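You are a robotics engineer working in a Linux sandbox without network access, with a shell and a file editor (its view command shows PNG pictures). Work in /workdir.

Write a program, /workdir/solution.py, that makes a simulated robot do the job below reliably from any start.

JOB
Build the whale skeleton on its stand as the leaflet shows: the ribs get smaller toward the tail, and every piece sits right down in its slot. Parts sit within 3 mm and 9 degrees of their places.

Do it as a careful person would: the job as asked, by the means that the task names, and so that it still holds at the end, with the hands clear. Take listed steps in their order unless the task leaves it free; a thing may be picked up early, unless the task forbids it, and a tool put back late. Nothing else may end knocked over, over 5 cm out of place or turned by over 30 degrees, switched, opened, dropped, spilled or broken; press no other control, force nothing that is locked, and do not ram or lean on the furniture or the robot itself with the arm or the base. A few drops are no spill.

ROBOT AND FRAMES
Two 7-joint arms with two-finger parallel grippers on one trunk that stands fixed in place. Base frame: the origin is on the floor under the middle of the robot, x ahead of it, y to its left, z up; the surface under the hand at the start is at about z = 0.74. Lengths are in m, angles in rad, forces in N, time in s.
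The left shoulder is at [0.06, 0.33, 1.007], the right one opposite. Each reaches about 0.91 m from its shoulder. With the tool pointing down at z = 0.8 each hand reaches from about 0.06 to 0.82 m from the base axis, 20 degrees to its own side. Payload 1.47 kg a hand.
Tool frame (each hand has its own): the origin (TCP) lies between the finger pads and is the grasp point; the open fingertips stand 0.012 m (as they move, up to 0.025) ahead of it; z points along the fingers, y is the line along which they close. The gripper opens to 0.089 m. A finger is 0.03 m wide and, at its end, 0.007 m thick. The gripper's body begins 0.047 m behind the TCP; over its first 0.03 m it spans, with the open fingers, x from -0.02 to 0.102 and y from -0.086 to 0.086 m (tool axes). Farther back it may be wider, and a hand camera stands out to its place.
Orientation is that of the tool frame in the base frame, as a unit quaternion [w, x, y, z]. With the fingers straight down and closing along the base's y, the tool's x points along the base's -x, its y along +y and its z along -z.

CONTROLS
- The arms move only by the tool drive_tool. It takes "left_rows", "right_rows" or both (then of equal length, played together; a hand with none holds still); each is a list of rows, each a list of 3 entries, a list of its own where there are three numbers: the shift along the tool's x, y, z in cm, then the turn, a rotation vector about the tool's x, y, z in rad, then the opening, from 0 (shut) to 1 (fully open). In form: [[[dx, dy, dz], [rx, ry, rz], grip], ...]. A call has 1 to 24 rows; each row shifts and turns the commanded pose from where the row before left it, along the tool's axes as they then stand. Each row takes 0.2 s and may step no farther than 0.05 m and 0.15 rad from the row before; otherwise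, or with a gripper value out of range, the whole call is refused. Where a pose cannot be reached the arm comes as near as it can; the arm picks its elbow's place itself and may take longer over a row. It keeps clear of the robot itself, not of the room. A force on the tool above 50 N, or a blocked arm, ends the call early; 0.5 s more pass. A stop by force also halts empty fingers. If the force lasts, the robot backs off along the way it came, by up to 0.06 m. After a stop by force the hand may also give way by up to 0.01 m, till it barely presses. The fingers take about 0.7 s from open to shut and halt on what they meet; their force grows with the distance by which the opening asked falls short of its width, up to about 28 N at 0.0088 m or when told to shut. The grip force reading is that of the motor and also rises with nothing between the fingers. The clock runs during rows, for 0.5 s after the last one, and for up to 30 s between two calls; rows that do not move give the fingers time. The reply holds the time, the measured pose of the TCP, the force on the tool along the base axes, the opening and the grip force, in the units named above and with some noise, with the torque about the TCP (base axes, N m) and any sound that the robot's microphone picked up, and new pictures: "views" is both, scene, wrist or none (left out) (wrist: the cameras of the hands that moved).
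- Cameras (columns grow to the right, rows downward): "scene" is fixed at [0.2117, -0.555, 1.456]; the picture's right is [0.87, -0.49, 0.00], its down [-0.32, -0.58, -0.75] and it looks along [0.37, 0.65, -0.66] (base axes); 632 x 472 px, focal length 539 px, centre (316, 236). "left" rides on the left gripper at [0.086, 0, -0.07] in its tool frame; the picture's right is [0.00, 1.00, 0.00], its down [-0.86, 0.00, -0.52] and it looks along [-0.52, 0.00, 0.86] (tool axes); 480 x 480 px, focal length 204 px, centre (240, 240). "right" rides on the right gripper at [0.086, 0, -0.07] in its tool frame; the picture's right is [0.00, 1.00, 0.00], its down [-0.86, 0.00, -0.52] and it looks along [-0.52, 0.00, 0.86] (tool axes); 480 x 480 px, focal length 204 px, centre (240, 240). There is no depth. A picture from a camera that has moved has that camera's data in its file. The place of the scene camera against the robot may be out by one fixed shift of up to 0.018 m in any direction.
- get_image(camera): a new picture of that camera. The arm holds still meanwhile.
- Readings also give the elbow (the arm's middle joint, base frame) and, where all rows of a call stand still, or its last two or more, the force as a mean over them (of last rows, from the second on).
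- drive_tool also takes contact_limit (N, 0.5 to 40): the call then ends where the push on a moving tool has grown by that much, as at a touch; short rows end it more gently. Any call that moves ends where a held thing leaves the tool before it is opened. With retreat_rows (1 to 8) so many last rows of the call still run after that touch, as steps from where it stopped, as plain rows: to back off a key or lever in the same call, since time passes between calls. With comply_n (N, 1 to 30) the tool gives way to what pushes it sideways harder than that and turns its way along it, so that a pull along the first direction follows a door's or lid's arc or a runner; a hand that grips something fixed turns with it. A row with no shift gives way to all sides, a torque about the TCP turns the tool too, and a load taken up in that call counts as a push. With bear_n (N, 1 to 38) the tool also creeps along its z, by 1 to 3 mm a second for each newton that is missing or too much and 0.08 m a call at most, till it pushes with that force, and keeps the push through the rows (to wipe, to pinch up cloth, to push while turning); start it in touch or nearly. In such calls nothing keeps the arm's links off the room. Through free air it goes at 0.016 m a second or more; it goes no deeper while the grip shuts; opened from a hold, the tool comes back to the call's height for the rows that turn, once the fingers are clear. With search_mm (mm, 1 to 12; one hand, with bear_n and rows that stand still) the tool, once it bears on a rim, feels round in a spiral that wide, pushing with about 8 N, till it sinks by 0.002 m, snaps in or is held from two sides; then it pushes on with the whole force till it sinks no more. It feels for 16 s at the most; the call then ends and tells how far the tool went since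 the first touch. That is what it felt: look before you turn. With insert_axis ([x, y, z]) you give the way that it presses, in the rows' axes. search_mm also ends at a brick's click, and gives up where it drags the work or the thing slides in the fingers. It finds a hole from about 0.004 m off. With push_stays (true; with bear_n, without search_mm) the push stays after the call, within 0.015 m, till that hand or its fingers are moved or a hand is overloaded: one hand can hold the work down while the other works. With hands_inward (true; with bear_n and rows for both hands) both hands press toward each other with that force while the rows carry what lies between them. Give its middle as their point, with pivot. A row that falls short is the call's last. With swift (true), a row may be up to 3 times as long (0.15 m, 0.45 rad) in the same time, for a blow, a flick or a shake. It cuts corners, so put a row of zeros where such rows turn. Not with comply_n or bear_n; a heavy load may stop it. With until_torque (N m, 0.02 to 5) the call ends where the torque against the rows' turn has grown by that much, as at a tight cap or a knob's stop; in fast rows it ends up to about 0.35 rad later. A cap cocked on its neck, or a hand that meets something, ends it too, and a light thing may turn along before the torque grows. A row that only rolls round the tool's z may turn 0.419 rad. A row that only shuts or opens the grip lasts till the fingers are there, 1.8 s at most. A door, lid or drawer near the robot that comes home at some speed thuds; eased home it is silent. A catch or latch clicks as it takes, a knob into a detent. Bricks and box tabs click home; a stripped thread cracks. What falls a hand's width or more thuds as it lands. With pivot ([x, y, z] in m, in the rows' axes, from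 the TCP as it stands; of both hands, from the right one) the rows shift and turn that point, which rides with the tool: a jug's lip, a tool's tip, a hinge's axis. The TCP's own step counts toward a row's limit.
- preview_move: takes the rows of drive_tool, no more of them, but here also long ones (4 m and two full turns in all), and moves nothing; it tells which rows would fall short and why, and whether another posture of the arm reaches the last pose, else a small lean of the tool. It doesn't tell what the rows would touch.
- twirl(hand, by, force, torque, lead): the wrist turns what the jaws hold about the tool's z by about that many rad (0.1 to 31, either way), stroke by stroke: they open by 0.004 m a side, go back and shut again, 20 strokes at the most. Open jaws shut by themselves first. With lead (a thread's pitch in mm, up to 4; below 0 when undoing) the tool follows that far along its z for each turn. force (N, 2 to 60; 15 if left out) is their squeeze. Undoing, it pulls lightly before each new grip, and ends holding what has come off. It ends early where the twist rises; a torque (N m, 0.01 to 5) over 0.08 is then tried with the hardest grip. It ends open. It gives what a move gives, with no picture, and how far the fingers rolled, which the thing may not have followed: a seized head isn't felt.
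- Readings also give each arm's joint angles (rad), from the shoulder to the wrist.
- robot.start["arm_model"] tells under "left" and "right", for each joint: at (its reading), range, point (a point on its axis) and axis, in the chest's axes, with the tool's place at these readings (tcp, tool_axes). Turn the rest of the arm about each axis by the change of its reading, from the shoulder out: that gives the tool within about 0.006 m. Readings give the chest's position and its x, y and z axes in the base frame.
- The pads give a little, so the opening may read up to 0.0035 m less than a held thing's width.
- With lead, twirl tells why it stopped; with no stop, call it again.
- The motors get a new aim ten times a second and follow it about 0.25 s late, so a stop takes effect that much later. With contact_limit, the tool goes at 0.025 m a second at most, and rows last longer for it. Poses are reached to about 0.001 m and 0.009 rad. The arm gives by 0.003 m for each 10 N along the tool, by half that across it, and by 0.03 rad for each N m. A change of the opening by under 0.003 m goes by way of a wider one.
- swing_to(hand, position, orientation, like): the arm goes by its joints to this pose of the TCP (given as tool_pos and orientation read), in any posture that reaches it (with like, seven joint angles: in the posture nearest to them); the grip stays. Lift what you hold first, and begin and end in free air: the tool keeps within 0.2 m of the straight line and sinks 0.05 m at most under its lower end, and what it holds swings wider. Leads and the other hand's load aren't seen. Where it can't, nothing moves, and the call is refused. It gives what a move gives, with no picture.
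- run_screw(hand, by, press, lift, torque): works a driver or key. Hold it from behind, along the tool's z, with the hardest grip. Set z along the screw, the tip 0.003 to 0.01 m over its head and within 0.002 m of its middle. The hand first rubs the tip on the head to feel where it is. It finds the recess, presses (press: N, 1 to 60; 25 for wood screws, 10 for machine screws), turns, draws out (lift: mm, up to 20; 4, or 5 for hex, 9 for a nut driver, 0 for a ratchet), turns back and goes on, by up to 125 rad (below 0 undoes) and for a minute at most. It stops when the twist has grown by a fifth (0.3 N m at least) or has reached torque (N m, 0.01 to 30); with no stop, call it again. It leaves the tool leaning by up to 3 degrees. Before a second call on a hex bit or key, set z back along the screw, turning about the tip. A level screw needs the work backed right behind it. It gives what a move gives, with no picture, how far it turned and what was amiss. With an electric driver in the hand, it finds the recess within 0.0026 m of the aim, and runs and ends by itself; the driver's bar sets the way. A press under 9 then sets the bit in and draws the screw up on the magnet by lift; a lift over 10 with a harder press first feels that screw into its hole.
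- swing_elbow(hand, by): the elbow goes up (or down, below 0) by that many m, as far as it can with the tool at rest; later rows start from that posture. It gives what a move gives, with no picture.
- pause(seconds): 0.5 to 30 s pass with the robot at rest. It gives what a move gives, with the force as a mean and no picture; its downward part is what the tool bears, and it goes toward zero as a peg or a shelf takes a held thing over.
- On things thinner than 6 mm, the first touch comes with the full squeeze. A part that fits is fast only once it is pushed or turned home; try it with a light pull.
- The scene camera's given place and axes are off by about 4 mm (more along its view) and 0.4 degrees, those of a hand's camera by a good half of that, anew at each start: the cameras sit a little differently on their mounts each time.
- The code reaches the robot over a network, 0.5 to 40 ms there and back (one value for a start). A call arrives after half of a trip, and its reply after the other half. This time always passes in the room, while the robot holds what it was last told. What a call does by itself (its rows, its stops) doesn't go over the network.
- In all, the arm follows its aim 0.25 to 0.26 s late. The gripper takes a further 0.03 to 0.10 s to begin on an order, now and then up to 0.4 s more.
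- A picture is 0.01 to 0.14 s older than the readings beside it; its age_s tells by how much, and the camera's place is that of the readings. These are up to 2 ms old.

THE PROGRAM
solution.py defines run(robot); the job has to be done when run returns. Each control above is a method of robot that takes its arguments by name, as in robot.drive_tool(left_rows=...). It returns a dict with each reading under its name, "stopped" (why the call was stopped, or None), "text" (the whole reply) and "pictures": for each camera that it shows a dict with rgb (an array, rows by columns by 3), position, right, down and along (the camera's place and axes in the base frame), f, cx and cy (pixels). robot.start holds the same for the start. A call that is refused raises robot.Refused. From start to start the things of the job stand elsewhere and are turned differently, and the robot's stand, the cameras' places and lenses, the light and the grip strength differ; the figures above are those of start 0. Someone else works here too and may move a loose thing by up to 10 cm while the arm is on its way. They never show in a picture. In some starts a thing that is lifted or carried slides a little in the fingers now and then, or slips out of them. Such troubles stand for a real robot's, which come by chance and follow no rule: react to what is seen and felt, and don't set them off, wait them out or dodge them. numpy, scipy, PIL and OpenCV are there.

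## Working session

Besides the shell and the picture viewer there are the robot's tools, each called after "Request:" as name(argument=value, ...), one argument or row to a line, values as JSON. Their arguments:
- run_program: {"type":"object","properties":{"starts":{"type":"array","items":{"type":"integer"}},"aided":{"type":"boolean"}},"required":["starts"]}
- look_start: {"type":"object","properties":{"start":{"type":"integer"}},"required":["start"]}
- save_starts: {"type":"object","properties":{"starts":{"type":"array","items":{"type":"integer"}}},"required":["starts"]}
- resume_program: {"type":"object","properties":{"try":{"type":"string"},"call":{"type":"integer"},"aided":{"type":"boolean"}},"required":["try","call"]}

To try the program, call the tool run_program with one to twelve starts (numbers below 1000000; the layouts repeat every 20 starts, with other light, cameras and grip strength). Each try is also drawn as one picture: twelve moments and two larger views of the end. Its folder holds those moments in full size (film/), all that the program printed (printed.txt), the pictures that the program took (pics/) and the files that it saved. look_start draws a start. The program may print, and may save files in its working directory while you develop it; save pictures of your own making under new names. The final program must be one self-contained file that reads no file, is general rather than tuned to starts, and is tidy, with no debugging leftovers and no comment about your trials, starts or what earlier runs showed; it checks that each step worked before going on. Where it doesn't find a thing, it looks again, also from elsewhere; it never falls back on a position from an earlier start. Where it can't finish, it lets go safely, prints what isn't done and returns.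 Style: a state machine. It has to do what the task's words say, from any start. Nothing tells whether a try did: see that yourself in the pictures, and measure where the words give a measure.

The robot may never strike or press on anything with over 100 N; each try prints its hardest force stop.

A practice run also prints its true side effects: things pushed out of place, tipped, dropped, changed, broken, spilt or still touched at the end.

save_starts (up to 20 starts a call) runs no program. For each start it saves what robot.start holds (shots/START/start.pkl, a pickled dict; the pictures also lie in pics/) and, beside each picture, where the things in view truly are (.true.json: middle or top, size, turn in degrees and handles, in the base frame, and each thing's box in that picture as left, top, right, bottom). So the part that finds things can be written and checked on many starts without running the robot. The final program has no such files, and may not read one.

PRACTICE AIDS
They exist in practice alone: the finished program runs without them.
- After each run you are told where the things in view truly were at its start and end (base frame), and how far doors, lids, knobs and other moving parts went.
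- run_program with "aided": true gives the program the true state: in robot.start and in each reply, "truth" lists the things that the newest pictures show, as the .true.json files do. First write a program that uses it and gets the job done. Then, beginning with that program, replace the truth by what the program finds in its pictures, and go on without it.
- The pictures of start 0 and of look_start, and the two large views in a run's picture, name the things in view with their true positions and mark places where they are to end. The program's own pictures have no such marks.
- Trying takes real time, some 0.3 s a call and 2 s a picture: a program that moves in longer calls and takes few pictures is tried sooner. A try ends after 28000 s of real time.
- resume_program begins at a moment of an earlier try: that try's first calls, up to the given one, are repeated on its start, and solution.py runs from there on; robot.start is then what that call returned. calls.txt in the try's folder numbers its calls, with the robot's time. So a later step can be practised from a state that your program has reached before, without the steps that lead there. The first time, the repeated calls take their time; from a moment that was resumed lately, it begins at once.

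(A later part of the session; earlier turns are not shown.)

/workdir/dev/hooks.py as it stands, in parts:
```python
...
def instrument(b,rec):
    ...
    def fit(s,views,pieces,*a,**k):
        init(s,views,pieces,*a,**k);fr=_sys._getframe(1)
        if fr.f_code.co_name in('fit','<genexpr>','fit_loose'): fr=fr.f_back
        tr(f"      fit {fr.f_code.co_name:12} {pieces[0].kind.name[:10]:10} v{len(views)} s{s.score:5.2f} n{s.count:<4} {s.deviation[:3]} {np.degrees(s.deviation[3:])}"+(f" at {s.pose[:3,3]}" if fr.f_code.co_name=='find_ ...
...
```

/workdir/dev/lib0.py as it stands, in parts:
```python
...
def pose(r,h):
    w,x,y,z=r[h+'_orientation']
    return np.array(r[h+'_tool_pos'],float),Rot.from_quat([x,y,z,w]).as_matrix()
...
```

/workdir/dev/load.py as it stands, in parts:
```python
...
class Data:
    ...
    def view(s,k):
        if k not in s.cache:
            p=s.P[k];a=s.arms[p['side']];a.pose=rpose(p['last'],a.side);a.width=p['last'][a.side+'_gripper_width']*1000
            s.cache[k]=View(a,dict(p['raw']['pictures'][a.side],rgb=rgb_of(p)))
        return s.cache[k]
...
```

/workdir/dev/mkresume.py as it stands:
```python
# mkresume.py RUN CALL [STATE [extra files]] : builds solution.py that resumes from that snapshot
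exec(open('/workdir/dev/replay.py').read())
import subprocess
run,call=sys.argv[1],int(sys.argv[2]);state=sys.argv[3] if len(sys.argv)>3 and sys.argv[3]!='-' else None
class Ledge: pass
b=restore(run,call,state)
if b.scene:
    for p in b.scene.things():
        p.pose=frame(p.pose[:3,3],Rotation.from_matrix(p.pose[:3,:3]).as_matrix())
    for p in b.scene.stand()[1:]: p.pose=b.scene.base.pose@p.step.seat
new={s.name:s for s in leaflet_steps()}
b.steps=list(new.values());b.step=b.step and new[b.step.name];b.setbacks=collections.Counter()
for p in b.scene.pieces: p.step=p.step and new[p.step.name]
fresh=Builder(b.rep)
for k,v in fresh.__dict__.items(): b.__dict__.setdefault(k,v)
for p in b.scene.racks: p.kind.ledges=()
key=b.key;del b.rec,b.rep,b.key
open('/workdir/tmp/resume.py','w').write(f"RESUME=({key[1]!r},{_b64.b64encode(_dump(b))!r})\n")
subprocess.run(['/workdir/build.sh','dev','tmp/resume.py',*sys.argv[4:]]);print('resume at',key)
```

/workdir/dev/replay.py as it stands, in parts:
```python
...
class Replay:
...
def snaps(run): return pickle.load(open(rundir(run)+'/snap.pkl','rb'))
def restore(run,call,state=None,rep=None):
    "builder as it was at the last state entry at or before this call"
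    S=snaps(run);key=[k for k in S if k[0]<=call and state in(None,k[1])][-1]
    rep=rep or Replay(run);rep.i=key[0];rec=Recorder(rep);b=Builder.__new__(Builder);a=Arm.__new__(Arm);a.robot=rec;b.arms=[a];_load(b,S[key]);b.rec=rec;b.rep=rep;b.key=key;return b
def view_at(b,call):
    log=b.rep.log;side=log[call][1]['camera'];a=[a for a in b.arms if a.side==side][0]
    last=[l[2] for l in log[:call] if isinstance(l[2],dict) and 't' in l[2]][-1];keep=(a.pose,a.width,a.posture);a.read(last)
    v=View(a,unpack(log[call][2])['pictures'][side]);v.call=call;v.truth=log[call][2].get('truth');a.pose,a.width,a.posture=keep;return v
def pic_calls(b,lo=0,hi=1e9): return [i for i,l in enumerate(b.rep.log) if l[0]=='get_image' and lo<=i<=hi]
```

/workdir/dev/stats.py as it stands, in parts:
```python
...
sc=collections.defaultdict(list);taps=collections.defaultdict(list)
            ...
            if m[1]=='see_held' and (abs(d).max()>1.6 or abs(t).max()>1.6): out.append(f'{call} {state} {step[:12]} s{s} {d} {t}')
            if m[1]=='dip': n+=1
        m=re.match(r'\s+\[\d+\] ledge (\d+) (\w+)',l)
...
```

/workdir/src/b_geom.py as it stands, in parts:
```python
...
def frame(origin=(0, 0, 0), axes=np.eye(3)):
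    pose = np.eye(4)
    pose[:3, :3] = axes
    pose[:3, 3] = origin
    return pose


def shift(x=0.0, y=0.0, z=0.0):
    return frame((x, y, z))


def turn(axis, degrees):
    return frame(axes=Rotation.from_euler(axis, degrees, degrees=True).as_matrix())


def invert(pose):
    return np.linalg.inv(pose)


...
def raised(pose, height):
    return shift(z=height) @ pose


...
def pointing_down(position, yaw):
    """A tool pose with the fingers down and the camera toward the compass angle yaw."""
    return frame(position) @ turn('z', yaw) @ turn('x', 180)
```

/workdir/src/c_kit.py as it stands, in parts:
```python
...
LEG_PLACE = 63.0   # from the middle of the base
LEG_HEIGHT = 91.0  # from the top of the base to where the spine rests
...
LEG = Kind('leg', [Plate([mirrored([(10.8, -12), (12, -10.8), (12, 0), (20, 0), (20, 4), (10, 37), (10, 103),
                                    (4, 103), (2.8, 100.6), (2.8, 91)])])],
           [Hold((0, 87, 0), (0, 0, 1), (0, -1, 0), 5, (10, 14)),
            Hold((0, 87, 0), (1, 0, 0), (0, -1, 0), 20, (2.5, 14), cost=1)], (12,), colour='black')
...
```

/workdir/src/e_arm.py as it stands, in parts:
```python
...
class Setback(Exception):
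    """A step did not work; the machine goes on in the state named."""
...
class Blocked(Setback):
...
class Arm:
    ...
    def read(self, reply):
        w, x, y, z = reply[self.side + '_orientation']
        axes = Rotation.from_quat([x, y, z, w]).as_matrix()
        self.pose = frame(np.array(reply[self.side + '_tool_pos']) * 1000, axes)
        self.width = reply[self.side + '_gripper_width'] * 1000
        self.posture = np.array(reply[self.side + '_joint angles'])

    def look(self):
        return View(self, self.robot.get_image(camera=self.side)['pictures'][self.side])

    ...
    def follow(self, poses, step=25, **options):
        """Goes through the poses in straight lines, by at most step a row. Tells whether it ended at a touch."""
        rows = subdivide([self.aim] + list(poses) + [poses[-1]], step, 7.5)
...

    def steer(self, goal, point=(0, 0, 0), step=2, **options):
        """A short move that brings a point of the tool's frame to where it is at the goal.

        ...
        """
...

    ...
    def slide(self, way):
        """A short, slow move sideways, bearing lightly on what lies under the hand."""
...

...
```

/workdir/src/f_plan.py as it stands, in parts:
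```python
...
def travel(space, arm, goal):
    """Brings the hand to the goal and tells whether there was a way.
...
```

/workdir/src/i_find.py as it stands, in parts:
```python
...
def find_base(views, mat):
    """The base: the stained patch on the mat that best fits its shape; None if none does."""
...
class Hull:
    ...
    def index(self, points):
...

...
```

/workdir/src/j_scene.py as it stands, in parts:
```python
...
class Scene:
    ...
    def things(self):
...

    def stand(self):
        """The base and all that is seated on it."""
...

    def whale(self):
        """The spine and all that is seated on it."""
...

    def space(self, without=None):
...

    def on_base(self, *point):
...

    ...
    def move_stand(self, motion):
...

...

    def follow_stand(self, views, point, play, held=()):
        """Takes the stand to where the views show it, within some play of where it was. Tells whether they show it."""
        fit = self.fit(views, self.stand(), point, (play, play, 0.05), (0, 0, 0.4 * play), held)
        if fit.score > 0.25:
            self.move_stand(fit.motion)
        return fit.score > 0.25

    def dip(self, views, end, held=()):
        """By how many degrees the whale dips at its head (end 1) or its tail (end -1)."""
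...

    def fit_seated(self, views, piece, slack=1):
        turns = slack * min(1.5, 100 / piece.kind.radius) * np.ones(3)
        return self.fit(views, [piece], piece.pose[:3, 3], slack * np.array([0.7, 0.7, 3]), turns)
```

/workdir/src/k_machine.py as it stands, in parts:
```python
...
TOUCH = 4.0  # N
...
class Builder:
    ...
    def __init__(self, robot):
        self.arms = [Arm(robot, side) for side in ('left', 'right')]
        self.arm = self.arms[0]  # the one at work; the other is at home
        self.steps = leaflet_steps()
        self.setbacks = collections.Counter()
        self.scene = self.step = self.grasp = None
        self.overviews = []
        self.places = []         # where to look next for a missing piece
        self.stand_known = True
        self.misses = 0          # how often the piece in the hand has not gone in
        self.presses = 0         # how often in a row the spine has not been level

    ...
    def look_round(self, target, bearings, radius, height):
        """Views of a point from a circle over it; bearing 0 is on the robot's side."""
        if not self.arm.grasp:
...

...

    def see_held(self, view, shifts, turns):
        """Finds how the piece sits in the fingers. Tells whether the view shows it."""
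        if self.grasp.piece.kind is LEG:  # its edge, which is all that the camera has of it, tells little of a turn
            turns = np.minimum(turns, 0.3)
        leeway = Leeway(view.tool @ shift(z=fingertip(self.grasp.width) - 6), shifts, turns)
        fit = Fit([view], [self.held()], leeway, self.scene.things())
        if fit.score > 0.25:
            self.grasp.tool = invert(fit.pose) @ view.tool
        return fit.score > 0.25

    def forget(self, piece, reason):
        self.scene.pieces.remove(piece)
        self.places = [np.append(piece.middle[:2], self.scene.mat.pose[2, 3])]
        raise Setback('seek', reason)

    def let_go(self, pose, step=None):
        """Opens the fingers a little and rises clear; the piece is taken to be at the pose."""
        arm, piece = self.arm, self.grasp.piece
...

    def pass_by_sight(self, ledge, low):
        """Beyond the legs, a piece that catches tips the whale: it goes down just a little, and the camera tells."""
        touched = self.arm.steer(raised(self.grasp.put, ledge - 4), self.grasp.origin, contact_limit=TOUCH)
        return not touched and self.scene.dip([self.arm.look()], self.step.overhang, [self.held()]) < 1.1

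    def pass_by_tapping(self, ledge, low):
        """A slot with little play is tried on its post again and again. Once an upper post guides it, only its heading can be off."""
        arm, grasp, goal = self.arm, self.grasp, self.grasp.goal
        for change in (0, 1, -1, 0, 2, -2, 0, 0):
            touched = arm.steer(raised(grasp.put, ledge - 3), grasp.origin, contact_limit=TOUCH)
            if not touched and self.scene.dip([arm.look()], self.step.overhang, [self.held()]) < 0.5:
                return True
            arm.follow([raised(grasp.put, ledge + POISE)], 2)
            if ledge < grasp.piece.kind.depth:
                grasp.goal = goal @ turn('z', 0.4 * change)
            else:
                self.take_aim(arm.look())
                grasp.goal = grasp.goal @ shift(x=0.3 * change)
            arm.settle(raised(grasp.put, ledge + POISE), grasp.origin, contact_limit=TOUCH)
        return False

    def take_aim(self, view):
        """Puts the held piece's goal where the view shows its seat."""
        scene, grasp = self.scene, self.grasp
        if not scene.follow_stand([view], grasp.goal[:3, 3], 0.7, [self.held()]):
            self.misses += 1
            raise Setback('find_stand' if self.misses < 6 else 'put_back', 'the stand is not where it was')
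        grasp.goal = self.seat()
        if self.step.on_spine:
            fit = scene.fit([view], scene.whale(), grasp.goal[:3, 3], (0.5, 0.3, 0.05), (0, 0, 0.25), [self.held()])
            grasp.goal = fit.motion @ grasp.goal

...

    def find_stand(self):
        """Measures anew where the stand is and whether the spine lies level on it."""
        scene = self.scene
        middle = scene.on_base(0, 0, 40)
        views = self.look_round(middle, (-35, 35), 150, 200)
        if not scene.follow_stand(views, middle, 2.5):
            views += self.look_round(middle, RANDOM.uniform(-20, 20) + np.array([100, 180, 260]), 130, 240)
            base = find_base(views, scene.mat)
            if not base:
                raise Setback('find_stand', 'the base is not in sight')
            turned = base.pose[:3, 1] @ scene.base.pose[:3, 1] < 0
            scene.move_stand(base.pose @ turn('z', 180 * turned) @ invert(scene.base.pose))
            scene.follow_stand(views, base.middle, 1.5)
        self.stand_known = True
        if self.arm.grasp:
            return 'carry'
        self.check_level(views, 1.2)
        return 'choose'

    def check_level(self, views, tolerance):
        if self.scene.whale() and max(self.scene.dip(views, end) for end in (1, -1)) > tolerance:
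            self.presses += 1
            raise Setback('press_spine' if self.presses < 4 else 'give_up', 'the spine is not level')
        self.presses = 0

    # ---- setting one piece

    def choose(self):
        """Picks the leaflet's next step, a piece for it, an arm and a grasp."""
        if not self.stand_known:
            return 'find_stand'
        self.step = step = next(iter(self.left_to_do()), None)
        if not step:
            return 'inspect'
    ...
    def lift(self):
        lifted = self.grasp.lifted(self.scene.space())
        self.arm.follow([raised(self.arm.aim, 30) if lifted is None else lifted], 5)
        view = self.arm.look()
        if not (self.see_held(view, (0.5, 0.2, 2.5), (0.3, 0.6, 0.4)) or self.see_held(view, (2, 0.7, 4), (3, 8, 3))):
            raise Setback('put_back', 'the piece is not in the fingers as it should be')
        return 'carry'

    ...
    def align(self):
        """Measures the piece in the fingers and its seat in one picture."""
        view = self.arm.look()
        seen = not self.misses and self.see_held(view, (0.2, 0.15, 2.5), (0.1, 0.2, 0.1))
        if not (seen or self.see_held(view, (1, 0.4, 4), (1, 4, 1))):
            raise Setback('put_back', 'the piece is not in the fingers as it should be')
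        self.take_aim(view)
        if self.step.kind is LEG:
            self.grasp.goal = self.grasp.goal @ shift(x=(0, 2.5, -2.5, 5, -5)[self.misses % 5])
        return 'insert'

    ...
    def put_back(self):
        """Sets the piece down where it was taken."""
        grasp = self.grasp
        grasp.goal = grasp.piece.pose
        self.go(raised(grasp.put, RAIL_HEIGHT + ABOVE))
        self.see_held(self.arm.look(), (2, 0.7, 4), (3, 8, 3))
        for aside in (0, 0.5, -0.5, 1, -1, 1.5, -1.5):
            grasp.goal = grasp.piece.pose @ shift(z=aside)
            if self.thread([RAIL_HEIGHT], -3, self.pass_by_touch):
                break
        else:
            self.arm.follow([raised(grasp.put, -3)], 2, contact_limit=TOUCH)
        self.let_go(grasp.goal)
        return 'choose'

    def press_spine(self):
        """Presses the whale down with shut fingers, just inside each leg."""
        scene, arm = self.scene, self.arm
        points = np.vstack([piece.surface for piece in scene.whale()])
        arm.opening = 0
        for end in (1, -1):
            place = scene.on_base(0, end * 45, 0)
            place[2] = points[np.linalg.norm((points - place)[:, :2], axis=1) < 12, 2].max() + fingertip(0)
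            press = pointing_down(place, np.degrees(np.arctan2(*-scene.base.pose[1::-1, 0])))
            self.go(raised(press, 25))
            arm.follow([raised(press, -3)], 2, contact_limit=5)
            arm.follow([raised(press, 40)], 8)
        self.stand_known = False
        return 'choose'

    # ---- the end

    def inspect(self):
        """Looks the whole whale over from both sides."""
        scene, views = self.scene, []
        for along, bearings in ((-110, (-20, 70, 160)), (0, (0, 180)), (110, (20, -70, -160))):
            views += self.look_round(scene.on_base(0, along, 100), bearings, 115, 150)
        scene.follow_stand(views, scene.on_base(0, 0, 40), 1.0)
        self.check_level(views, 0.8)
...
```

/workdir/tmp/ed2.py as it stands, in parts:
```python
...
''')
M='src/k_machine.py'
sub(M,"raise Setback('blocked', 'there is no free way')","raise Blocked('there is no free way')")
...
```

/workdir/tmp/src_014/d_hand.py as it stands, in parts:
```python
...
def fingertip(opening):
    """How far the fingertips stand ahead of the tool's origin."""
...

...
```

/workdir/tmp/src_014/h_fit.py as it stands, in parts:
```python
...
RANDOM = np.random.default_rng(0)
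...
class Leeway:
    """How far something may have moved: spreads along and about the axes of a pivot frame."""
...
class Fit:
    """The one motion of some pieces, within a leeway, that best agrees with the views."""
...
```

```bash
cd /workdir && python3 dev/stats.py 025 | tail -22 | cut -c1-220; awk '/approach front leg/{f=1} f' runs/025_start20*/trace.txt | cut -c1-170 | head -70
```

```text
('overview', 'find_base') 20 median 0.8 lowest [(0.57, 'start23', '0'), (0.57, 'start23', '0'), (0.74, 'start28', '0')]
('approach', 'approach') 193 median 0.84 lowest [(0.56, 'start28', '396'), (0.59, 'start23', '444'), (0.6, 'start23', '415')]
('lift', 'see_held') 193 median 0.81 lowest [(0.35, 'start23', '96'), (0.38, 'start27', '69'), (0.4, 'start23', '120')]
('align', 'see_held') 204 median 0.67 lowest [(0.16, 'start23', '123'), (0.17, 'start23', '123'), (0.29, 'start23', '454')]
('align', 'follow_stand') 202 median 0.72 lowest [(0.17, 'start21', '553'), (0.18, 'start21', '561'), (0.23, 'start21', '631')]
('verify', 'follow_stand') 189 median 0.74 lowest [(0.31, 'start21', '541'), (0.58, 'start27', '106'), (0.6, 'start23', '250')]
('verify', 'fit_seated') 189 median 0.71 lowest [(0.33, 'start23', '362'), (0.34, 'start27', '106'), (0.35, 'start23', '315')]
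('find_stand', 'follow_stand') 35 median 0.71 lowest [(0.27, 'start21', '554'), (0.28, 'start21', '576'), (0.28, 'start21', '602')]
('find_stand', 'dip') 20 median 0.87 lowest [(0.83, 'start23', '152'), (0.83, 'start23', '152'), (0.85, 'start22', '137')]
('align', 'take_aim') 162 median 0.68 lowest [(0.24, 'start21', '593'), (0.25, 'start21', '570'), (0.46, 'start22', '418')]
('insert', 'dip') 254 median 0.69 lowest [(0.11, 'start21', '501'), (0.13, 'start21', '501'), (0.2, 'start21', '501')]
('insert', 'follow_stand') 28 median 0.72 lowest [(0.17, 'start21', '594'), (0.24, 'start21', '571'), (0.6, 'start25', '521')]
('insert', 'take_aim') 26 median 0.71 lowest [(0.57, 'start25', '521'), (0.58, 'start25', '521'), (0.6, 'start25', '521')]
('inspect', 'follow_stand') 9 median 0.7 lowest [(0.64, 'start23', '537'), (0.68, 'start25', '544'), (0.7, 'start20', '599')]
('inspect', 'dip') 18 median 0.74 lowest [(0.68, 'start23', '537'), (0.68, 'start23', '537'), (0.72, 'start25', '544')]
('inspect', 'fit_seated') 288 median 0.72 lowest [(0.54, 'start23', '537'), (0.54, 'start23', '537'), (0.56, 'start23', '537')]
('put_back', 'see_held') 4 median 0.83 lowest [(0.43, 'start23', '124'), (0.83, 'start21', '611'), (0.83, 'start21', '616')]
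('seek', 'seek') 1 median 0.91 lowest [(0.91, 'start26', '273')]
('fluke', '9') [2, 1, 1, 2, 2, 3, 1, 2, 6, 1]
('jaw', '24') [3, 1, 2, 1, 1, 1, 1, 3, 1, 1]
('jaw', '12') [1, 8, 1, 1, 1, 1, 1, 1, 1, 1]
('skull', '12') [1, 1, 1, 1, 4, 1, 2, 1, 7]
[58 87s] approach front leg
      left cost 0.28 lean 0 0 yaw 90 -0 w 5 open 19 tool [ 0.   97.07  0.  ] at [590.16 195.07 799.13]
    pic 62 l [520.  195.  932.7] err [-0.43 -0.67 -0.54] w18.5
    pic 64 l [592.4 193.7 909. ] err [ 1.97 -1.4   0.93] w18.5
      fit approach     leg        v2 s 0.83 n205  [ 0.18 -0.41 -0.05] [-0.02 -0.04  0.34]
[64 118s] grip 
[67 123s] lift 
    pic 69 l [590.2 194.3 877.3] err [-0.24  0.4  -0.9 ] w4.9 | held true-model [-0.05 -0.17  0.46] tilt 0
      fit see_held     leg        v1 s 0.72 n95   [-0.17  0.17 -0.09] [-0.02 -0.02  0.05]
[69 125s] carry 
[70 129s] align 
    pic 71 l [485.1 172.6 892.2] err [ 0.73 -0.51  0.08] w4.9 | held true-model [0.17 0.49 0.47] tilt 0
      fit see_held     leg        v1 s 0.63 n95   [ 0.    0.01 -0.12] [-0.01  0.    0.  ]
      fit follow_stand base       v1 s 0.75 n457  [ 0.05  0.05 -0.  ] [0.   0.   0.02]
[71 129s] insert 
    [73] ledge 12 ok held-seat [-0.22 -0.26 14.3 ] -> [-0.62  0.04  0.1 ] goal-seat [0. 0.]
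    [73] ledge 12 ok held-seat [-0.22 -0.26 14.3 ] -> [-0.62  0.04  0.1 ] goal-seat [0. 0.]
[75 137s] verify 
    pic 76 l [483.8 173.7 918.6] err [-0.19  0.1   0.47] w10.9
      fit follow_stand base       v1 s 0.76 n479  [-0.28  0.1   0.  ] [-0.    0.   -0.02]
      fit fit_seated   leg        v1 s 0.74 n70   [-0.15  0.18 -0.47] [ 0.23 -0.15  0.44]
[76 137s] choose 
[76 137s] find_stand 
    pic 80 l [433.2 125.1 965.4] err [-0.25  0.51 -0.19] w10.9
    pic 83 l [449.6  74.4 965.3] err [ 0.07 -0.26 -0.29] w10.9
      fit follow_stand base       v2 s 0.73 n888  [0.3  0.33 0.  ] [-0.   -0.   -0.04]
[83 150s] choose 
[83 150s] approach rear leg
      left cost 0.28 lean 0 0 yaw 90 -0 w 5 open 19 tool [ 0.   97.07  0.  ] at [590.19 270.22 799.2 ]
    pic 86 l [520.  271.2 932.5] err [-0.22  0.46 -0.66] w19.0
    pic 88 l [589.7 269.9 906.9] err [-0.52 -0.46 -1.24] w19.0
      fit approach     leg        v2 s 0.93 n170  [-0.01 -0.32 -0.1 ] [0.07 0.08 0.49]
[88 161s] grip 
[91 166s] lift 
    pic 93 l [590.3 269.5 878.1] err [ 0.02 -0.1  -0.1 ] w4.7 | held true-model [0.7  0.2  0.64] tilt 0
      fit see_held     leg        v1 s 0.78 n91   [-0.01  0.13 -0.51] [-0.05 -0.03  0.06]
[93 168s] carry 
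[94 172s] align 
    pic 95 l [485.   46.7 890.5] err [ 0.28 -0.84 -1.18] w4.7 | held true-model [0.35 0.48 0.72] tilt 0
      fit see_held     leg        v1 s 0.64 n80   [-0.02 -0.   -0.23] [ 0.01 -0.03 -0.  ]
      fit follow_stand base       v1 s 0.74 n650  [-0.27  0.04  0.01] [ 0.  -0.   0.1]
[95 172s] insert 
    [97] ledge 12 MISS held-seat [ 0.1  -0.45 14.23] -> [ 0.09 -0.36 12.53] goal-seat [0. 0.]
    [100] ledge 12 MISS held-seat [ 0.1  -0.45 14.23] -> [ 0.99 -1.26 11.23] goal-seat [ 0.   -0.25]
   !! SETBACK the piece does not go in -> align tcp [485.3  46.9 892.2] q [ 27.  12.   7. 114.  -2.  53.  36.]
[101 180s] align 
    pic 102 l [485.3  46.9 892.2] err [ 0.84 -0.44  0.63] w4.7 | held true-model [ 0.16  0.31 -0.2 ] tilt 0
      fit see_held     leg        v1 s 0.61 n96   [-0.1   0.14 -3.75] [ 0.18  0.01 -0.03]
      fit follow_stand base       v1 s 0.75 n646  [-0.06 -0.22  0.01] [ 0.   -0.    0.02]
[102 180s] insert 
    [104] ledge 12 MISS held-seat [ 2.81  0.11 16.27] -> [ 2.9  -0.   16.27] goal-seat [2.5 0. ]
    [113] ledge 12 MISS held-seat [ 2.81  0.11 16.27] -> [ 2.6   0.93 15.57] goal-seat [2.5 0. ]
   !! SETBACK the piece does not go in -> align tcp [486.8  49.7 886.6] q [ 26.  13.   7. 115.  -2.  52.  35.]
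[114 197s] align 
    pic 115 l [486.8  49.7 886.6] err [ 0.71  0.13 -1.13] w4.7 | held true-model [-0.19 -0.23 -4.36] tilt 1
      fit see_held     leg        v1 s 0.67 n91   [-0.    0.17  3.84] [0.19 0.   0.  ]
      fit follow_stand base       v1 s 0.76 n660  [-0.11  0.59  0.02] [ 0.   -0.   -0.01]
[115 197s] insert 
    [117] ledge 12 MISS held-seat [-2.83 -0.29 14.22] -> [-2.43 -1.08 12.02] goal-seat [-2.5 -0. ]
    [126] ledge 12 MISS held-seat [-2.83 -0.29 14.22] -> [-2.72  0.53 12.22] goal-seat [-2.5 -0. ]
   !! SETBACK the piece does not go in -> align tcp [481.5  49.1 891.1] q [ 27.  12.   7. 116.  -2.  53.  35.]
[127 213s] align 
    pic 128 l [481.5  49.1 891.1] err [ 0.31 -1.06 -0.49] w4.6 | held true-model [-0.76  0.34 -0.02] tilt 1
      fit see_held     leg        v1 s 0.65 n89   [-0.32  0.06  0.2 ] [ 0.08 -0.03  0.01]
      fit follow_stand base       v1 s 0.77 n659  [ 0.22 -0.37  0.01] [ 0.   -0.    0.01]
[128 213s] insert 
    [130] ledge 12 MISS held-seat [ 5.09 -0.24 13.5 ] -> [ 5.29  0.06 12.1 ] goal-seat [5.   0.01]
    [139] ledge 12 MISS held-seat [ 5.09 -0.24 13.5 ] -> [ 5.08  2.16 12.1 ] goal-seat [5.   0.01]
   !! SETBACK the piece does not go in -> align tcp [490.7  49.6 891.6] q [ 26.  13.   7. 114.  -2.  53.  35.]
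[140 230s] align 
```

```bash
cd /workdir && python3 - <<'E'
import re
p='src/j_scene.py';s=open(p).read()
old=s[s.index('    def follow_stand('):s.index('    def fit_seated(')]
new='''    def follow_stand(self, views, point, play, held=(), base_only=False):
        """Takes the stand to where the views show it, within some play of where it was. Tells whether they show it."""
        fit = self.fit(views, [self.base] if base_only else self.stand(), point, (play, play, 0.05), (0, 0, 0.4 * play), held)
        if fit.score > 0.35:
            self.move_stand(fit.motion)
        return fit.score > 0.35

    def tilt(self, views, end, held=()):
        """By how many degrees the whale is tipped over the front leg (end 1) or the rear leg (end -1)."""
        fit = self.fit(views, self.whale(), self.on_base(0, end * LEG_PLACE, LEG_HEIGHT), (0.6, 0.6, 0.2), (3, 1, 0.7), held)
        return abs(np.degrees(fit.deviation[3])) if fit.score > 0.35 else np.inf

    def is_level(self, views, tolerance, held=()):
        return not self.whale() or all(self.tilt(views, end, held) < tolerance for end in (1, -1))

'''
s=s.replace(old,new);open(p,'w').write(s)

p='src/k_machine.py';s=open(p).read()
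def rep(a,b,n=1):
    global s
    assert s.count(a)==n,(a,s.count(a));s=s.replace(a,b)
old=s[s.index('    def see_held('):s.index('    def forget(')]
rep(old,'''    def see_held(self, view, shifts, turns):
        """Finds how the piece sits in the fingers: within the leeway given, or else a wide one. Tells whether the view shows it."""
        def fit_within(shifts, turns):
            if self.grasp.piece.kind is LEG:  # its edge, which is all that the camera has of it, tells little of a turn
                turns = np.minimum(turns, 0.3)
            pads = view.tool @ shift(z=fingertip(self.grasp.width) - 6)
            return Fit([view], [self.held()], Leeway(pads, shifts, turns), self.scene.things())

        fit = fit_within(shifts, turns)
        if fit.score < 0.45:
            wide = fit_within((2, 0.7, 4), (3, 8, 3))
            fit = wide if wide.score > max(0.25, fit.score + 0.1) else fit
        if fit.score > 0.1:
            self.grasp.tool = invert(fit.pose) @ view.tool
        return fit.score > 0.1

''')
rep('''        return not touched and self.scene.dip([self.arm.look()], self.step.overhang, [self.held()]) < 1.1
''','''        return not touched and self.scene.tilt([self.arm.look()], self.step.overhang, [self.held()]) < 1.1
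''')
rep('''    def pass_by_sight(self, ledge, low):
        """Beyond the legs, a piece that catches tips the whale: it goes down just a little, and the camera tells."""
        touched = self.arm.steer(raised(self.grasp.put, ledge - 4), self.grasp.origin, contact_limit=TOUCH)
        return not touched and self.scene.tilt([self.arm.look()], self.step.overhang, [self.held()]) < 1.1
''','''    def sinks_to(self, height, tolerance):
        """Beyond the legs, a piece that catches tips the whale: it goes down just a little, and the camera tells."""
        touched = self.arm.steer(raised(self.grasp.put, height), self.grasp.origin, contact_limit=TOUCH)
        return not touched and self.scene.tilt([self.arm.look()], self.step.overhang, [self.held()]) < tolerance

    def pass_by_sight(self, ledge, low):
        return self.sinks_to(ledge - 4, 1.1)
''')
rep('''            touched = arm.steer(raised(grasp.put, ledge - 3), grasp.origin, contact_limit=TOUCH)
            if not touched and self.scene.dip([arm.look()], self.step.overhang, [self.held()]) < 0.5:
                return True
''','''            if self.sinks_to(ledge - 3, 0.6) and self.sinks_to(ledge - 6, 0.9):
                return True
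''')
rep('''        if not scene.follow_stand([view], grasp.goal[:3, 3], 0.7, [self.held()]):
            self.misses += 1
            raise Setback('find_stand' if self.misses < 6 else 'put_back', 'the stand is not where it was')
''','''        if not (scene.follow_stand([view], grasp.goal[:3, 3], 0.7, [self.held()]) and scene.is_level([view], 2, [self.held()])):
            self.misses += 1
            raise Setback('find_stand' if self.misses < 6 else 'put_back', 'the stand is not as it was')
''')
old=s[s.index('    def find_stand('):s.index('    # ---- setting one piece')]
rep(old,'''    def find_stand(self):
        """Measures anew where the stand is and whether the spine lies level on it."""
        scene, held = self.scene, [self.held()] if self.arm.grasp else []
        self.stand_known = False
        middle = scene.on_base(0, 0, 40)
        views = self.look_round(middle, (-35, 35), 150, 200)
        if not scene.follow_stand(views, middle, 2.5, held, base_only=True):
            views += self.look_round(middle, RANDOM.uniform(-20, 20) + np.array([100, 180, 260]), 130, 240)
            base = find_base(views, scene.mat)
            if not base:
                raise Setback('find_stand', 'the base is not in sight')
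            turned = base.pose[:3, 1] @ scene.base.pose[:3, 1] < 0
            scene.move_stand(base.pose @ turn('z', 180 * turned) @ invert(scene.base.pose))
            scene.follow_stand(views, base.middle, 1.5, held, base_only=True)
        self.check_level(views, 1.2)
        self.stand_known = True
        return 'carry' if held else 'choose'

    def check_level(self, views, tolerance):
        if not self.scene.is_level(views, tolerance):
            raise Setback('put_back' if self.arm.grasp else 'press_spine' if self.presses < 4 else 'give_up', 'the spine is not level')
        self.presses = 0

''')
rep('''        view = self.arm.look()
        if not (self.see_held(view, (0.5, 0.2, 2.5), (0.3, 0.6, 0.4)) or self.see_held(view, (2, 0.7, 4), (3, 8, 3))):
''','''        if not self.see_held(self.arm.look(), (0.5, 0.2, 2.5), (0.3, 0.6, 0.4)):
''')
rep('''        seen = not self.misses and self.see_held(view, (0.2, 0.15, 2.5), (0.1, 0.2, 0.1))
        if not (seen or self.see_held(view, (1, 0.4, 4), (1, 4, 1))):
''','''        shifts, turns = ((1, 0.4, 2.5), (1, 4, 1)) if self.misses else ((0.2, 0.15, 2.5), (0.1, 0.2, 0.1))
        if not self.see_held(view, shifts, turns):
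''')
rep('(0, 2.5, -2.5, 5, -5)[self.misses % 5]','(0, 0, 2, -2)[self.misses % 4]')
rep('''        self.see_held(self.arm.look(), (2, 0.7, 4), (3, 8, 3))
''','''        self.see_held(self.arm.look(), (1, 0.4, 2.5), (1, 4, 1))
''')
old=s[s.index('    def press_spine('):s.index('    # ---- the end')]
rep(old,'''    def press_spine(self):
        """Presses the whale down just inside each leg, and draws it that way in case its notch has left the leg."""
        scene, arm = self.scene, self.arm
        points = np.vstack([piece.surface for piece in scene.whale()])
        self.presses += 1
        self.stand_known = False
        arm.opening = 0
        for end in (-1, 1):
            place = scene.on_base(0, end * 45, 0)
            place[2] = points[np.linalg.norm((points - place)[:, :2], axis=1) < 12, 2].max() + fingertip(0)
            presses = [frame(place, scene.base.pose[:3, :3]) @ pointing_down((0, 0, 0), yaw) for yaw in (90 * end, -90 * end)]
            press = next((press for press in presses if travel(scene.space(), arm, raised(press, 30))), None)
            if press is None:
                raise Blocked('there is no free way')
            arm.follow([raised(press, -3)], 2, contact_limit=3)
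            arm.slide(end * 6 * scene.base.pose[:3, 1])
            arm.follow([raised(arm.aim, 5), raised(press, 40)], 5)
        return 'choose'

''')
rep("self.presses = 0         # how often in a row the spine has not been level","self.presses = 0         # how often in a row the spine has been pressed")
open(p,'w').write(s)
E
sed -i "s/if m\[1\]=='dip'/if m[1]=='tilt'/" dev/stats.py; sed -i "s/('fit','<genexpr>','fit_loose')/('fit','<genexpr>','fit_loose','fit_within')/" dev/hooks.py
cat > tmp/t1.py <<'E'
exec(open('/workdir/dev/replay.py').read())
# base-only versus whole-stand fits in the find_stand views
for run in ['025_start%d'%k for k in range(20,30)]:
    rep=Replay(run);S=snaps(run)
    for key in [k for k in S if k[1]=='find_stand'][:4]:
        b=restore(run,key[0],'find_stand',rep);V=[view_at(b,c) for c in pic_calls(b,key[0]+1)[:2]];sc=b.scene;m=sc.on_base(0,0,40)
        f=[sc.fit(V,ps,m,(2.5,2.5,.05),(0,0,1)) for ps in ([sc.base],sc.stand())]
        print(run,key[0],len(sc.stand()),*[f'{x.score:.2f} {x.deviation[:2]} {np.degrees(x.deviation[5]):.2f} |' for x in f])
E
python3 tmp/t1.py
```

```text
025_start20 76 2 0.74 [0.36 0.09] -0.03 | 0.73 [0.3  0.33] -0.04 |
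025_start20 161 3 0.72 [ 0.34 -0.46] -0.13 | 0.71 [ 0.26 -0.15] -0.09 |
025_start20 189 4 0.71 [-0.21 -0.68] 0.12 | 0.77 [-0.64 -0.29] -0.08 |
025_start21 77 2 0.60 [ 0.59 -0.11] -0.11 | 0.61 [ 0.58 -0.  ] -0.14 |
025_start21 107 3 0.62 [ 0.62 -0.3 ] -0.01 | 0.62 [ 0.56 -0.31] 0.03 |
025_start21 138 4 0.63 [ 0.08 -0.2 ] 0.01 | 0.76 [-0.13 -0.14] 0.02 |
025_start21 554 19 0.62 [ 5.73 -0.32] -0.36 | 0.27 [-0.16  2.05] -0.33 |
025_start22 76 2 0.73 [-0.08  0.35] -0.01 | 0.73 [-0.05  0.33] -0.03 |
025_start22 106 3 0.70 [-0.03  0.16] -0.02 | 0.72 [0.05 0.08] -0.01 |
025_start22 137 4 0.70 [ 0.38 -0.17] -0.17 | 0.76 [0.19 0.  ] 0.04 |
025_start23 81 2 0.66 [0.19 0.12] -0.00 | 0.66 [0.61 0.27] -0.24 |
025_start23 105 3 0.64 [-0.5  -0.04] -0.05 | 0.65 [-0.25  0.1 ] -0.18 |
025_start23 152 4 0.64 [-0.37 -0.05] -0.09 | 0.73 [-0.16  0.  ] 0.03 |
025_start24 83 2 0.73 [0.51 0.2 ] -0.04 | 0.73 [0.42 0.34] -0.02 |
025_start24 107 3 0.72 [ 0.67 -0.12] -0.01 | 0.72 [ 0.56 -0.07] 0.07 |
025_start24 135 4 0.70 [ 0.26 -0.17] -0.12 | 0.79 [-0.4  -0.24] -0.01 |
025_start25 83 2 0.68 [-0.53 -0.44] -0.03 | 0.69 [-0.37 -0.21] -0.15 |
025_start25 109 3 0.67 [-0.38 -0.21] 0.01 | 0.71 [-0.18 -0.08] -0.14 |
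025_start25 139 4 0.66 [ 0.22 -0.01] 0.17 | 0.76 [-0.05  0.07] 0.00 |
025_start26 81 2 0.69 [ 0.65 -0.1 ] -0.06 | 0.72 [0.45 0.07] 0.03 |
025_start26 108 3 0.69 [ 0.46 -0.19] -0.00 | 0.75 [ 0.18 -0.09] 0.06 |
025_start26 138 4 0.67 [ 0.24 -0.04] -0.12 | 0.81 [-0.08  0.01] -0.04 |
025_start27 78 2 0.57 [-0.34 -0.03] -0.01 | 0.62 [-0.27 -0.04] -0.04 |
025_start27 107 3 0.58 [-0.03 -0.17] 0.10 | 0.66 [-0.14 -0.12] 0.04 |
025_start27 135 4 0.55 [-0.13  0.07] 0.16 | 0.77 [-0.36  0.03] 0.02 |
025_start28 82 2 0.69 [ 0.02 -0.26] -0.05 | 0.69 [-0.02 -0.25] -0.04 |
025_start28 107 3 0.70 [-0.48 -0.12] 0.00 | 0.70 [-0.29 -0.2 ] 0.09 |
025_start28 133 4 0.67 [-0.24  0.08] -0.10 | 0.77 [ 0.06 -0.01] -0.03 |
025_start29 79 2 0.66 [0.18 0.08] -0.11 | 0.66 [0.14 0.23] -0.12 |
025_start29 112 3 0.64 [ 0.03 -0.19] -0.12 | 0.65 [-0.14 -0.18] -0.14 |
025_start29 141 4 0.67 [ 0.33 -0.35] 0.10 | 0.77 [ 0.24 -0.22] 0.06 |
```

```bash
cd /workdir && python3 - <<'E'
p='src/j_scene.py';s=open(p).read()
def rep(a,b,n=1):
    global s
    assert s.count(a)==n,(a,s.count(a));s=s.replace(a,b)
rep(", held=(), base_only=False):",", held=()):")
rep("[self.base] if base_only else self.stand()","self.stand()")
rep("""        if fit.score > 0.35:
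            self.move_stand(fit.motion)
        return fit.score > 0.35
""","""        if fit.score > 0.4:
            self.move_stand(fit.motion)
        return fit.score > 0.4
""")
open(p,'w').write(s)
p='src/k_machine.py';s=open(p).read()
rep(", held, base_only=True)",", held)",2)
rep("""            scene.move_stand(base.pose @ turn('z', 180 * turned) @ invert(scene.base.pose))
            scene.follow_stand(views, base.middle, 1.5, held)
""","""            base.pose[2, 3] = scene.base.pose[2, 3]
            scene.move_stand(base.pose @ turn('z', 180 * turned) @ invert(scene.base.pose))
            scene.follow_stand(views, base.middle, 2.5, held)
""")
open(p,'w').write(s)
E
python3 dev/mkresume.py 025_start21 542 choose
```

```text
1993 solution.py
resume at (542, 'choose')
```

Request:
resume_program(
  try="025_start21",
  call=542,
  aided=true,
)

```text
start 21: the program ran to its end; ended at 1192 s after 183 calls; force stops 0; side effects: none; picture: runs/026_start21/film.png
truly, at the start (base frame, m): stand leg middle [0.54, 0.12, 0.807], turned -90.0 degrees; stand leg middle [0.54, 0.045, 0.807], turned -90.0 degrees; whale spine middle [0.6, -0.035, 0.771], turned -90.0 degrees; flipper piece middle [0.54, -0.13, 0.787], turned -90.0 degrees; large rib middle [0.34, 0.3, 0.797], turned -90.0 degrees; large rib middle [0.42, 0.21, 0.797], turned -90.0 degrees; large rib middle [0.5, 0.3, 0.797], turned -90.0 degrees; medium rib middle [0.42, 0.305, 0.789], turned -90.0 degrees; medium rib middle [0.5, 0.205, 0.789], turned -90.0 degrees; small rib middle [0.34, 0.205, 0.781], turned -90.0 degrees; small rib middle [0.58, 0.26, 0.781], turned -90.0 degrees; wide tail bone middle [0.33, 0.11, 0.772], turned -90.0 degrees; wide tail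 bone middle [0.33, -0.04, 0.772], turned -90.0 degrees; wide tail bone middle [0.33, -0.115, 0.772], turned -90.0 degrees; narrow tail bone middle [0.33, 0.035, 0.768], turned -90.0 degrees; narrow tail bone middle [0.33, -0.185, 0.768], turned -90.0 degrees
truly, at the end (base frame, m): stand leg middle [0.435, -0.1, 0.817], turned -180.0 degrees; stand leg middle [0.435, 0.026, 0.817], turned -180.0 degrees; whale spine middle [0.436, -0.03, 0.867], turned -89.0 degrees; flipper piece middle [0.435, 0.055, 0.852], turned -179.0 degrees; large rib middle [0.436, 0.001, 0.857], turned 1.0 degrees; large rib middle [0.435, 0.019, 0.854], turned 1.0 degrees; large rib middle [0.435, 0.036, 0.85], turned -179.0 degrees; medium rib middle [0.435, -0.016, 0.868], turned 1.0 degrees; medium rib middle [0.435, -0.034, 0.87], turned 1.0 degrees; small rib middle [0.436, -0.069, 0.88], turned 1.0 degrees; small rib middle [0.436, -0.051, 0.879], turned 1.0 degrees; wide tail bone middle [0.436, -0.123, 0.89], turned 1.0 degrees; wide tail bone middle [0.436, -0.086, 0.891], turned -179.0 degrees; wide tail bone middle [0.436, -0.104, 0.891], turned -179.0 degrees; narrow tail bone middle [0.437, -0.141, 0.884], turned -179.0 degrees; narrow tail bone middle [0.437, -0.159, 0.882], turned -179.0 degrees
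skull, align: the stand is not as it was
skull, find_stand: the spine is not level
skull, find_stand: the spine is not level
skull, find_stand: the spine is not level
skull, find_stand: the spine is not level
skull, find_stand: the spine is not level
skull, find_stand: the spine is not level
Not done: skull
calls 184 real 570
```

```bash
cd /workdir && cut -c1-190 runs/026_start21/trace.txt | head -90; cat tmp/x2.py
```

```text
[0 838s] choose 
[0 838s] approach skull
      right cost -0.80 lean 0 0 yaw -90 -90 w 54 open 68 tool [  0.   -13.    14.17] at [ 476.96 -337.98  761.43]
    pic 4 r [ 474.1 -357.1  827.6] err [-2.92  0.42  1.86] w67.5 | spine [0.436, -0.03, 0.867] tilt 6
      fit approach     skull      v1 s 0.87 n265  [0.02 0.11 0.19] [0.57 0.   0.12]
[4 846s] grip 
[7 851s] lift 
    pic 9 r [ 477.4 -357.6  796.1] err [ 0.4 -0.1 -0.6] w53.8 | spine [0.436, -0.03, 0.867] tilt 6
      fit see_held     skull      v1 s 0.74 n346  [-0.31  0.15 -1.72] [ 0.24  0.63 -0.36]
[9 853s] carry 
[11 862s] align 
    pic 12 r [434.7  90.  902.7] err [-0.03 -0.45 -2.44] w53.8 | spine [0.436, -0.03, 0.867] tilt 6
      fit see_held     skull      v1 s 0.59 n346  [-0.04  0.03  0.1 ] [ 0.03  0.07 -0.01]
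      fit follow_stand base       v1 s 0.15 n1647 [0.23 0.64 0.  ] [-0.    0.   -0.02]
   !! SETBACK the stand is not as it was -> find_stand tcp [434.7  90.  902.7] q [ 27.  23.  25. 101. -10.  59. 145.]
[12 862s] find_stand 
    pic 15 r [400.9  -3.8 965.8] err [ 0.73  0.25 -0.07] w53.8 | spine [0.436, -0.03, 0.867] tilt 6
    pic 17 r [411.7 -99.5 966.1] err [ 1.42 -0.16  0.23] w53.8 | spine [0.436, -0.03, 0.867] tilt 6
      fit follow_stand base       v2 s 0.24 n4072 [-0.05  1.22  0.  ] [-0.    0.   -0.16]
    pic 20 r [417.6 -82.6 980.6] err [ 0.33 -0.38 -0.62] w53.8 | spine [0.436, -0.03, 0.867] tilt 6
    pic 22 r [477.3 -58.2 981.7] err [ 1.34 -0.74  0.48] w53.8 | spine [0.436, -0.03, 0.867] tilt 6
    pic 24 r [453.9   1.6 981.4] err [0.41 0.82 0.18] w53.8 | spine [0.436, -0.03, 0.867] tilt 6
      fit find_base    base       v5 s 0.36 n1578 [ 2.92 23.23 -0.07] [-0.   -0.    0.01]
      fit find_base    base       v5 s 0.36 n1580 [ 2.92  0.74 -0.06] [-0.   -0.    0.01]
      fit find_base    base       v5 s 0.36 n1580 [-1.58  6.74 -0.07] [-0.   -0.    0.01]
      fit follow_stand base       v5 s 0.23 n8602 [ 0.12  1.19 -0.01] [-0.    0.    0.12]
      fit tilt         jaw        v5 s 0.25 n7896 [0.03 0.51 0.29] [-4.8  -0.75  0.75]
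   !! SETBACK the spine is not level -> put_back tcp [453.9   1.6 981.4] q [-86. -15. 120. 105.  13.  68. -30.]
[24 893s] put_back 
    pic 27 r [ 477.9 -357.8  796.1] err [ 0.65  0.23 -0.98] w53.8 | spine [0.436, -0.03, 0.867] tilt 6
      fit see_held     skull      v1 s 0.79 n326  [ 0.13 -0.27  0.8 ] [0.83 2.84 0.32]
    [30] ledge 10.0 ok held-seat [  41.99 -447.71  -92.93] -> [  42.19 -449.71 -106.03] goal-seat [  42.08 -448.11]
[32 915s] choose 
[32 915s] find_stand 
    pic 36 r [398.1  -3.4 966.7] err [-1.58  0.92  0.83] w59.7 | spine [0.436, -0.03, 0.867] tilt 6
    pic 40 r [410.6 -99.1 965.3] err [ 0.81  0.51 -0.57] w59.7 | spine [0.436, -0.03, 0.867] tilt 6
      fit follow_stand base       v2 s 0.28 n4299 [0.19 0.93 0.01] [-0.    0.   -0.01]
    pic 44 r [454.  -80.7 981.5] err [ 0.24 -0.67  0.28] w59.7 | spine [0.436, -0.03, 0.867] tilt 6
    pic 48 r [477.2 -20.6 980.2] err [-0.32  0.1  -1.02] w59.7 | spine [0.436, -0.03, 0.867] tilt 6
    pic 52 r [439.    4.  981.1] err [ 0.52 -0.19 -0.12] w59.7 | spine [0.436, -0.03, 0.867] tilt 6
      fit find_base    base       v5 s 0.23 n1544 [ 1.54  9.15 -0.3 ] [-0.   -0.   -0.92]
      fit find_base    base       v5 s 0.43 n1514 [ 2.98 -0.84 -0.21] [-0.   -0.   -0.04]
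      fit find_base    base       v5 s 0.43 n1514 [-3.   15.67 -0.24] [-0.   -0.   -0.04]
      fit follow_stand base       v5 s 0.35 n9526 [-0.19  4.47 -0.02] [-0.   -0.    0.13]
      fit tilt         jaw        v5 s 0.30 n8183 [-0.19  0.13 -0.15] [ 0.97 -0.76  0.49]
   !! SETBACK the spine is not level -> press_spine tcp [439.    4.  981.1] q [ 32.   6.  10. 107.  -1.  67. -48.]
[52 942s] press_spine 
[64 979s] choose 
[64 979s] find_stand 
    pic 68 r [399.5  -4.  966.5] err [-0.25  0.39  0.63] w0.0 | spine [0.436, -0.03, 0.867] tilt 6
    pic 72 r [ 410.  -100.9  965.7] err [ 0.14 -1.22 -0.17] w0.0 | spine [0.436, -0.03, 0.867] tilt 6
      fit follow_stand base       v2 s 0.29 n4332 [ 0.08  2.15 -0.02] [-0.   -0.    0.14]
    pic 76 r [436.4 -87.7 981.7] err [ 0.38 -0.02  0.48] w0.0 | spine [0.436, -0.03, 0.867] tilt 6
    pic 80 r [478.2 -17.8 980.8] err [ 1.1  -0.08 -0.42] w0.0 | spine [0.436, -0.03, 0.867] tilt 6
    pic 84 r [436.4   3.8 981.4] err [ 0.94 -0.36  0.18] w0.0 | spine [0.436, -0.03, 0.867] tilt 6
      fit find_base    base       v5 s 0.25 n1498 [ 1.61  1.42 -0.55] [-0.   -0.   -0.88]
      fit find_base    base       v5 s 0.44 n1486 [ 2.96  0.67 -0.32] [-0.   -0.   -0.01]
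      fit find_base    base       v5 s 0.44 n1486 [-1.54 15.67 -0.32] [-0. -0. -0.]
      fit follow_stand base       v5 s 0.35 n9059 [0.06 3.09 0.01] [-0.    0.    0.26]
      fit tilt         jaw        v5 s 0.31 n7798 [0.2  0.68 0.13] [ 0.11 -0.14  0.63]
   !! SETBACK the spine is not level -> press_spine tcp [436.4   3.8 981.4] q [ 33.   6.   9. 108.  -1.  67. -48.]
[84 1003s] press_spine 
[96 1039s] choose 
[96 1039s] find_stand 
    pic 100 r [400.5  -4.7 965.7] err [ 0.78 -0.31 -0.17] w0.0 | spine [0.436, -0.03, 0.867] tilt 6
    pic 104 r [ 409.1 -100.4  965.7] err [-0.73 -0.72 -0.17] w0.0 | spine [0.436, -0.03, 0.867] tilt 6
      fit follow_stand base       v2 s 0.31 n4396 [1.33 3.6  0.  ] [-0.    0.    1.09]
    pic 108 r [435.8 -85.2 980.7] err [ 0.16 -1.37 -0.52] w0.0 | spine [0.436, -0.03, 0.867] tilt 6
    pic 112 r [479.9 -39.8 980.8] err [-0.13 -0.32 -0.42] w0.0 | spine [0.436, -0.03, 0.867] tilt 6
    pic 116 r [436.4   8.6 981.5] err [0.61 0.52 0.28] w0.0 | spine [0.436, -0.03, 0.867] tilt 6
      fit find_base    base       v5 s 0.43 n1489 [ 2.94 23.24 -0.07] [ 0.   -0.   -0.07]
      fit find_base    base       v5 s 0.43 n1489 [ 2.94 -0.74 -0.06] [ 0.   -0.   -0.07]
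      fit find_base    base       v5 s 0.43 n1489 [-1.56  6.76 -0.06] [ 0.   -0.   -0.07]
      fit follow_stand base       v5 s 0.36 n8995 [ 0.68  4.53 -0.04] [-0.    0.    0.64]
      fit tilt         jaw        v5 s 0.29 n7598 [-0.14  1.36 -0.01] [-1.11 -0.72  0.85]
   !! SETBACK the spine is not level -> press_spine tcp [436.4   8.6 981.5] q [ 41.   6.   1. 107.  -0.  67. -18.]
[116 1064s] press_spine 
[128 1099s] choose 
[128 1099s] find_stand 
    pic 132 r [399.   -6.4 967.4] err [-0.7  -2.1   1.53] w0.0 | spine [0.436, -0.03, 0.867] tilt 6
    pic 136 r [407.6 -98.3 965.6] err [-2.21  1.29 -0.27] w0.0 | spine [0.436, -0.03, 0.867] tilt 6
      fit follow_stand base       v2 s 0.33 n4372 [1.63 4.04 0.  ] [-0.    0.    1.47]
    pic 140 r [443.1 -83.5 980.9] err [ 0.01 -0.02 -0.32] w0.0 | spine [0.436, -0.03, 0.867] tilt 6
    pic 144 r [481.8 -32.5 980.8] err [ 0.74 -0.52 -0.42] w0.0 | spine [0.436, -0.03, 0.867] tilt 6
    pic 148 r [448.8   2.9 981.6] err [-0.6   1.    0.38] w0.0 | spine [0.436, -0.03, 0.867] tilt 6
      fit find_base    base       v5 s 0.44 n1469 [ 1.68 21.94 -0.  ] [-0.   -0.   -0.92]
      fit find_base    base       v5 s 0.44 n1469 [ 2.92 -0.76  0.  ] [-0.   -0.   -0.05]
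      fit find_base    base       v5 s 0.44 n1469 [-2.63  8.1  -0.  ] [-0.   -0.    0.94]
      fit follow_stand base       v5 s 0.36 n8738 [ 0.56  4.15 -0.02] [-0.    0.    0.52]
      fit tilt         jaw        v5 s 0.31 n7481 [-0.04  1.67  0.07] [-1.45 -0.77  0.76]
exec(open('/workdir/dev/load.py').read())
import sys
run=sys.argv[1];lo,hi=int(sys.argv[2]),int(sys.argv[3])
log,_=getlog(run)
for i in range(lo,hi+1):
    n,kw,r,_t=log[i]
    if n=='get_image': print(i,'pic');continue
    if isinstance(r,str): print(i,n,'REFUSED',r);continue
    side=kw.get('hand') or [k for k in kw if 'rows' in k][0][:-5]
    rows=kw.get(side+'_rows',[])
    P=rpose(r,side)
    extra=[l for l in r['text'].split('\n') if not l.startswith(('t:','left_','right_','chest','left j','right j'))]
    print(i,n,len(rows),'sum',np.round(np.sum([x[0] for x in rows],0)*10,1) if rows else '',{k:v for k,v in kw.items() if 'rows' not in k and k not in('like','position','orientation')},f"t{r['t']}",P[:3,3],'yaw %.1f lean %.1f'%(lean_and_yaw(P)[1],lean(P)),'F',r[side+'_force'],'w',r[side+'_gripper_width'],'q',np.round(np.degrees(r[side+'_joint angles']),1),' '.join(extra)[:400])
```

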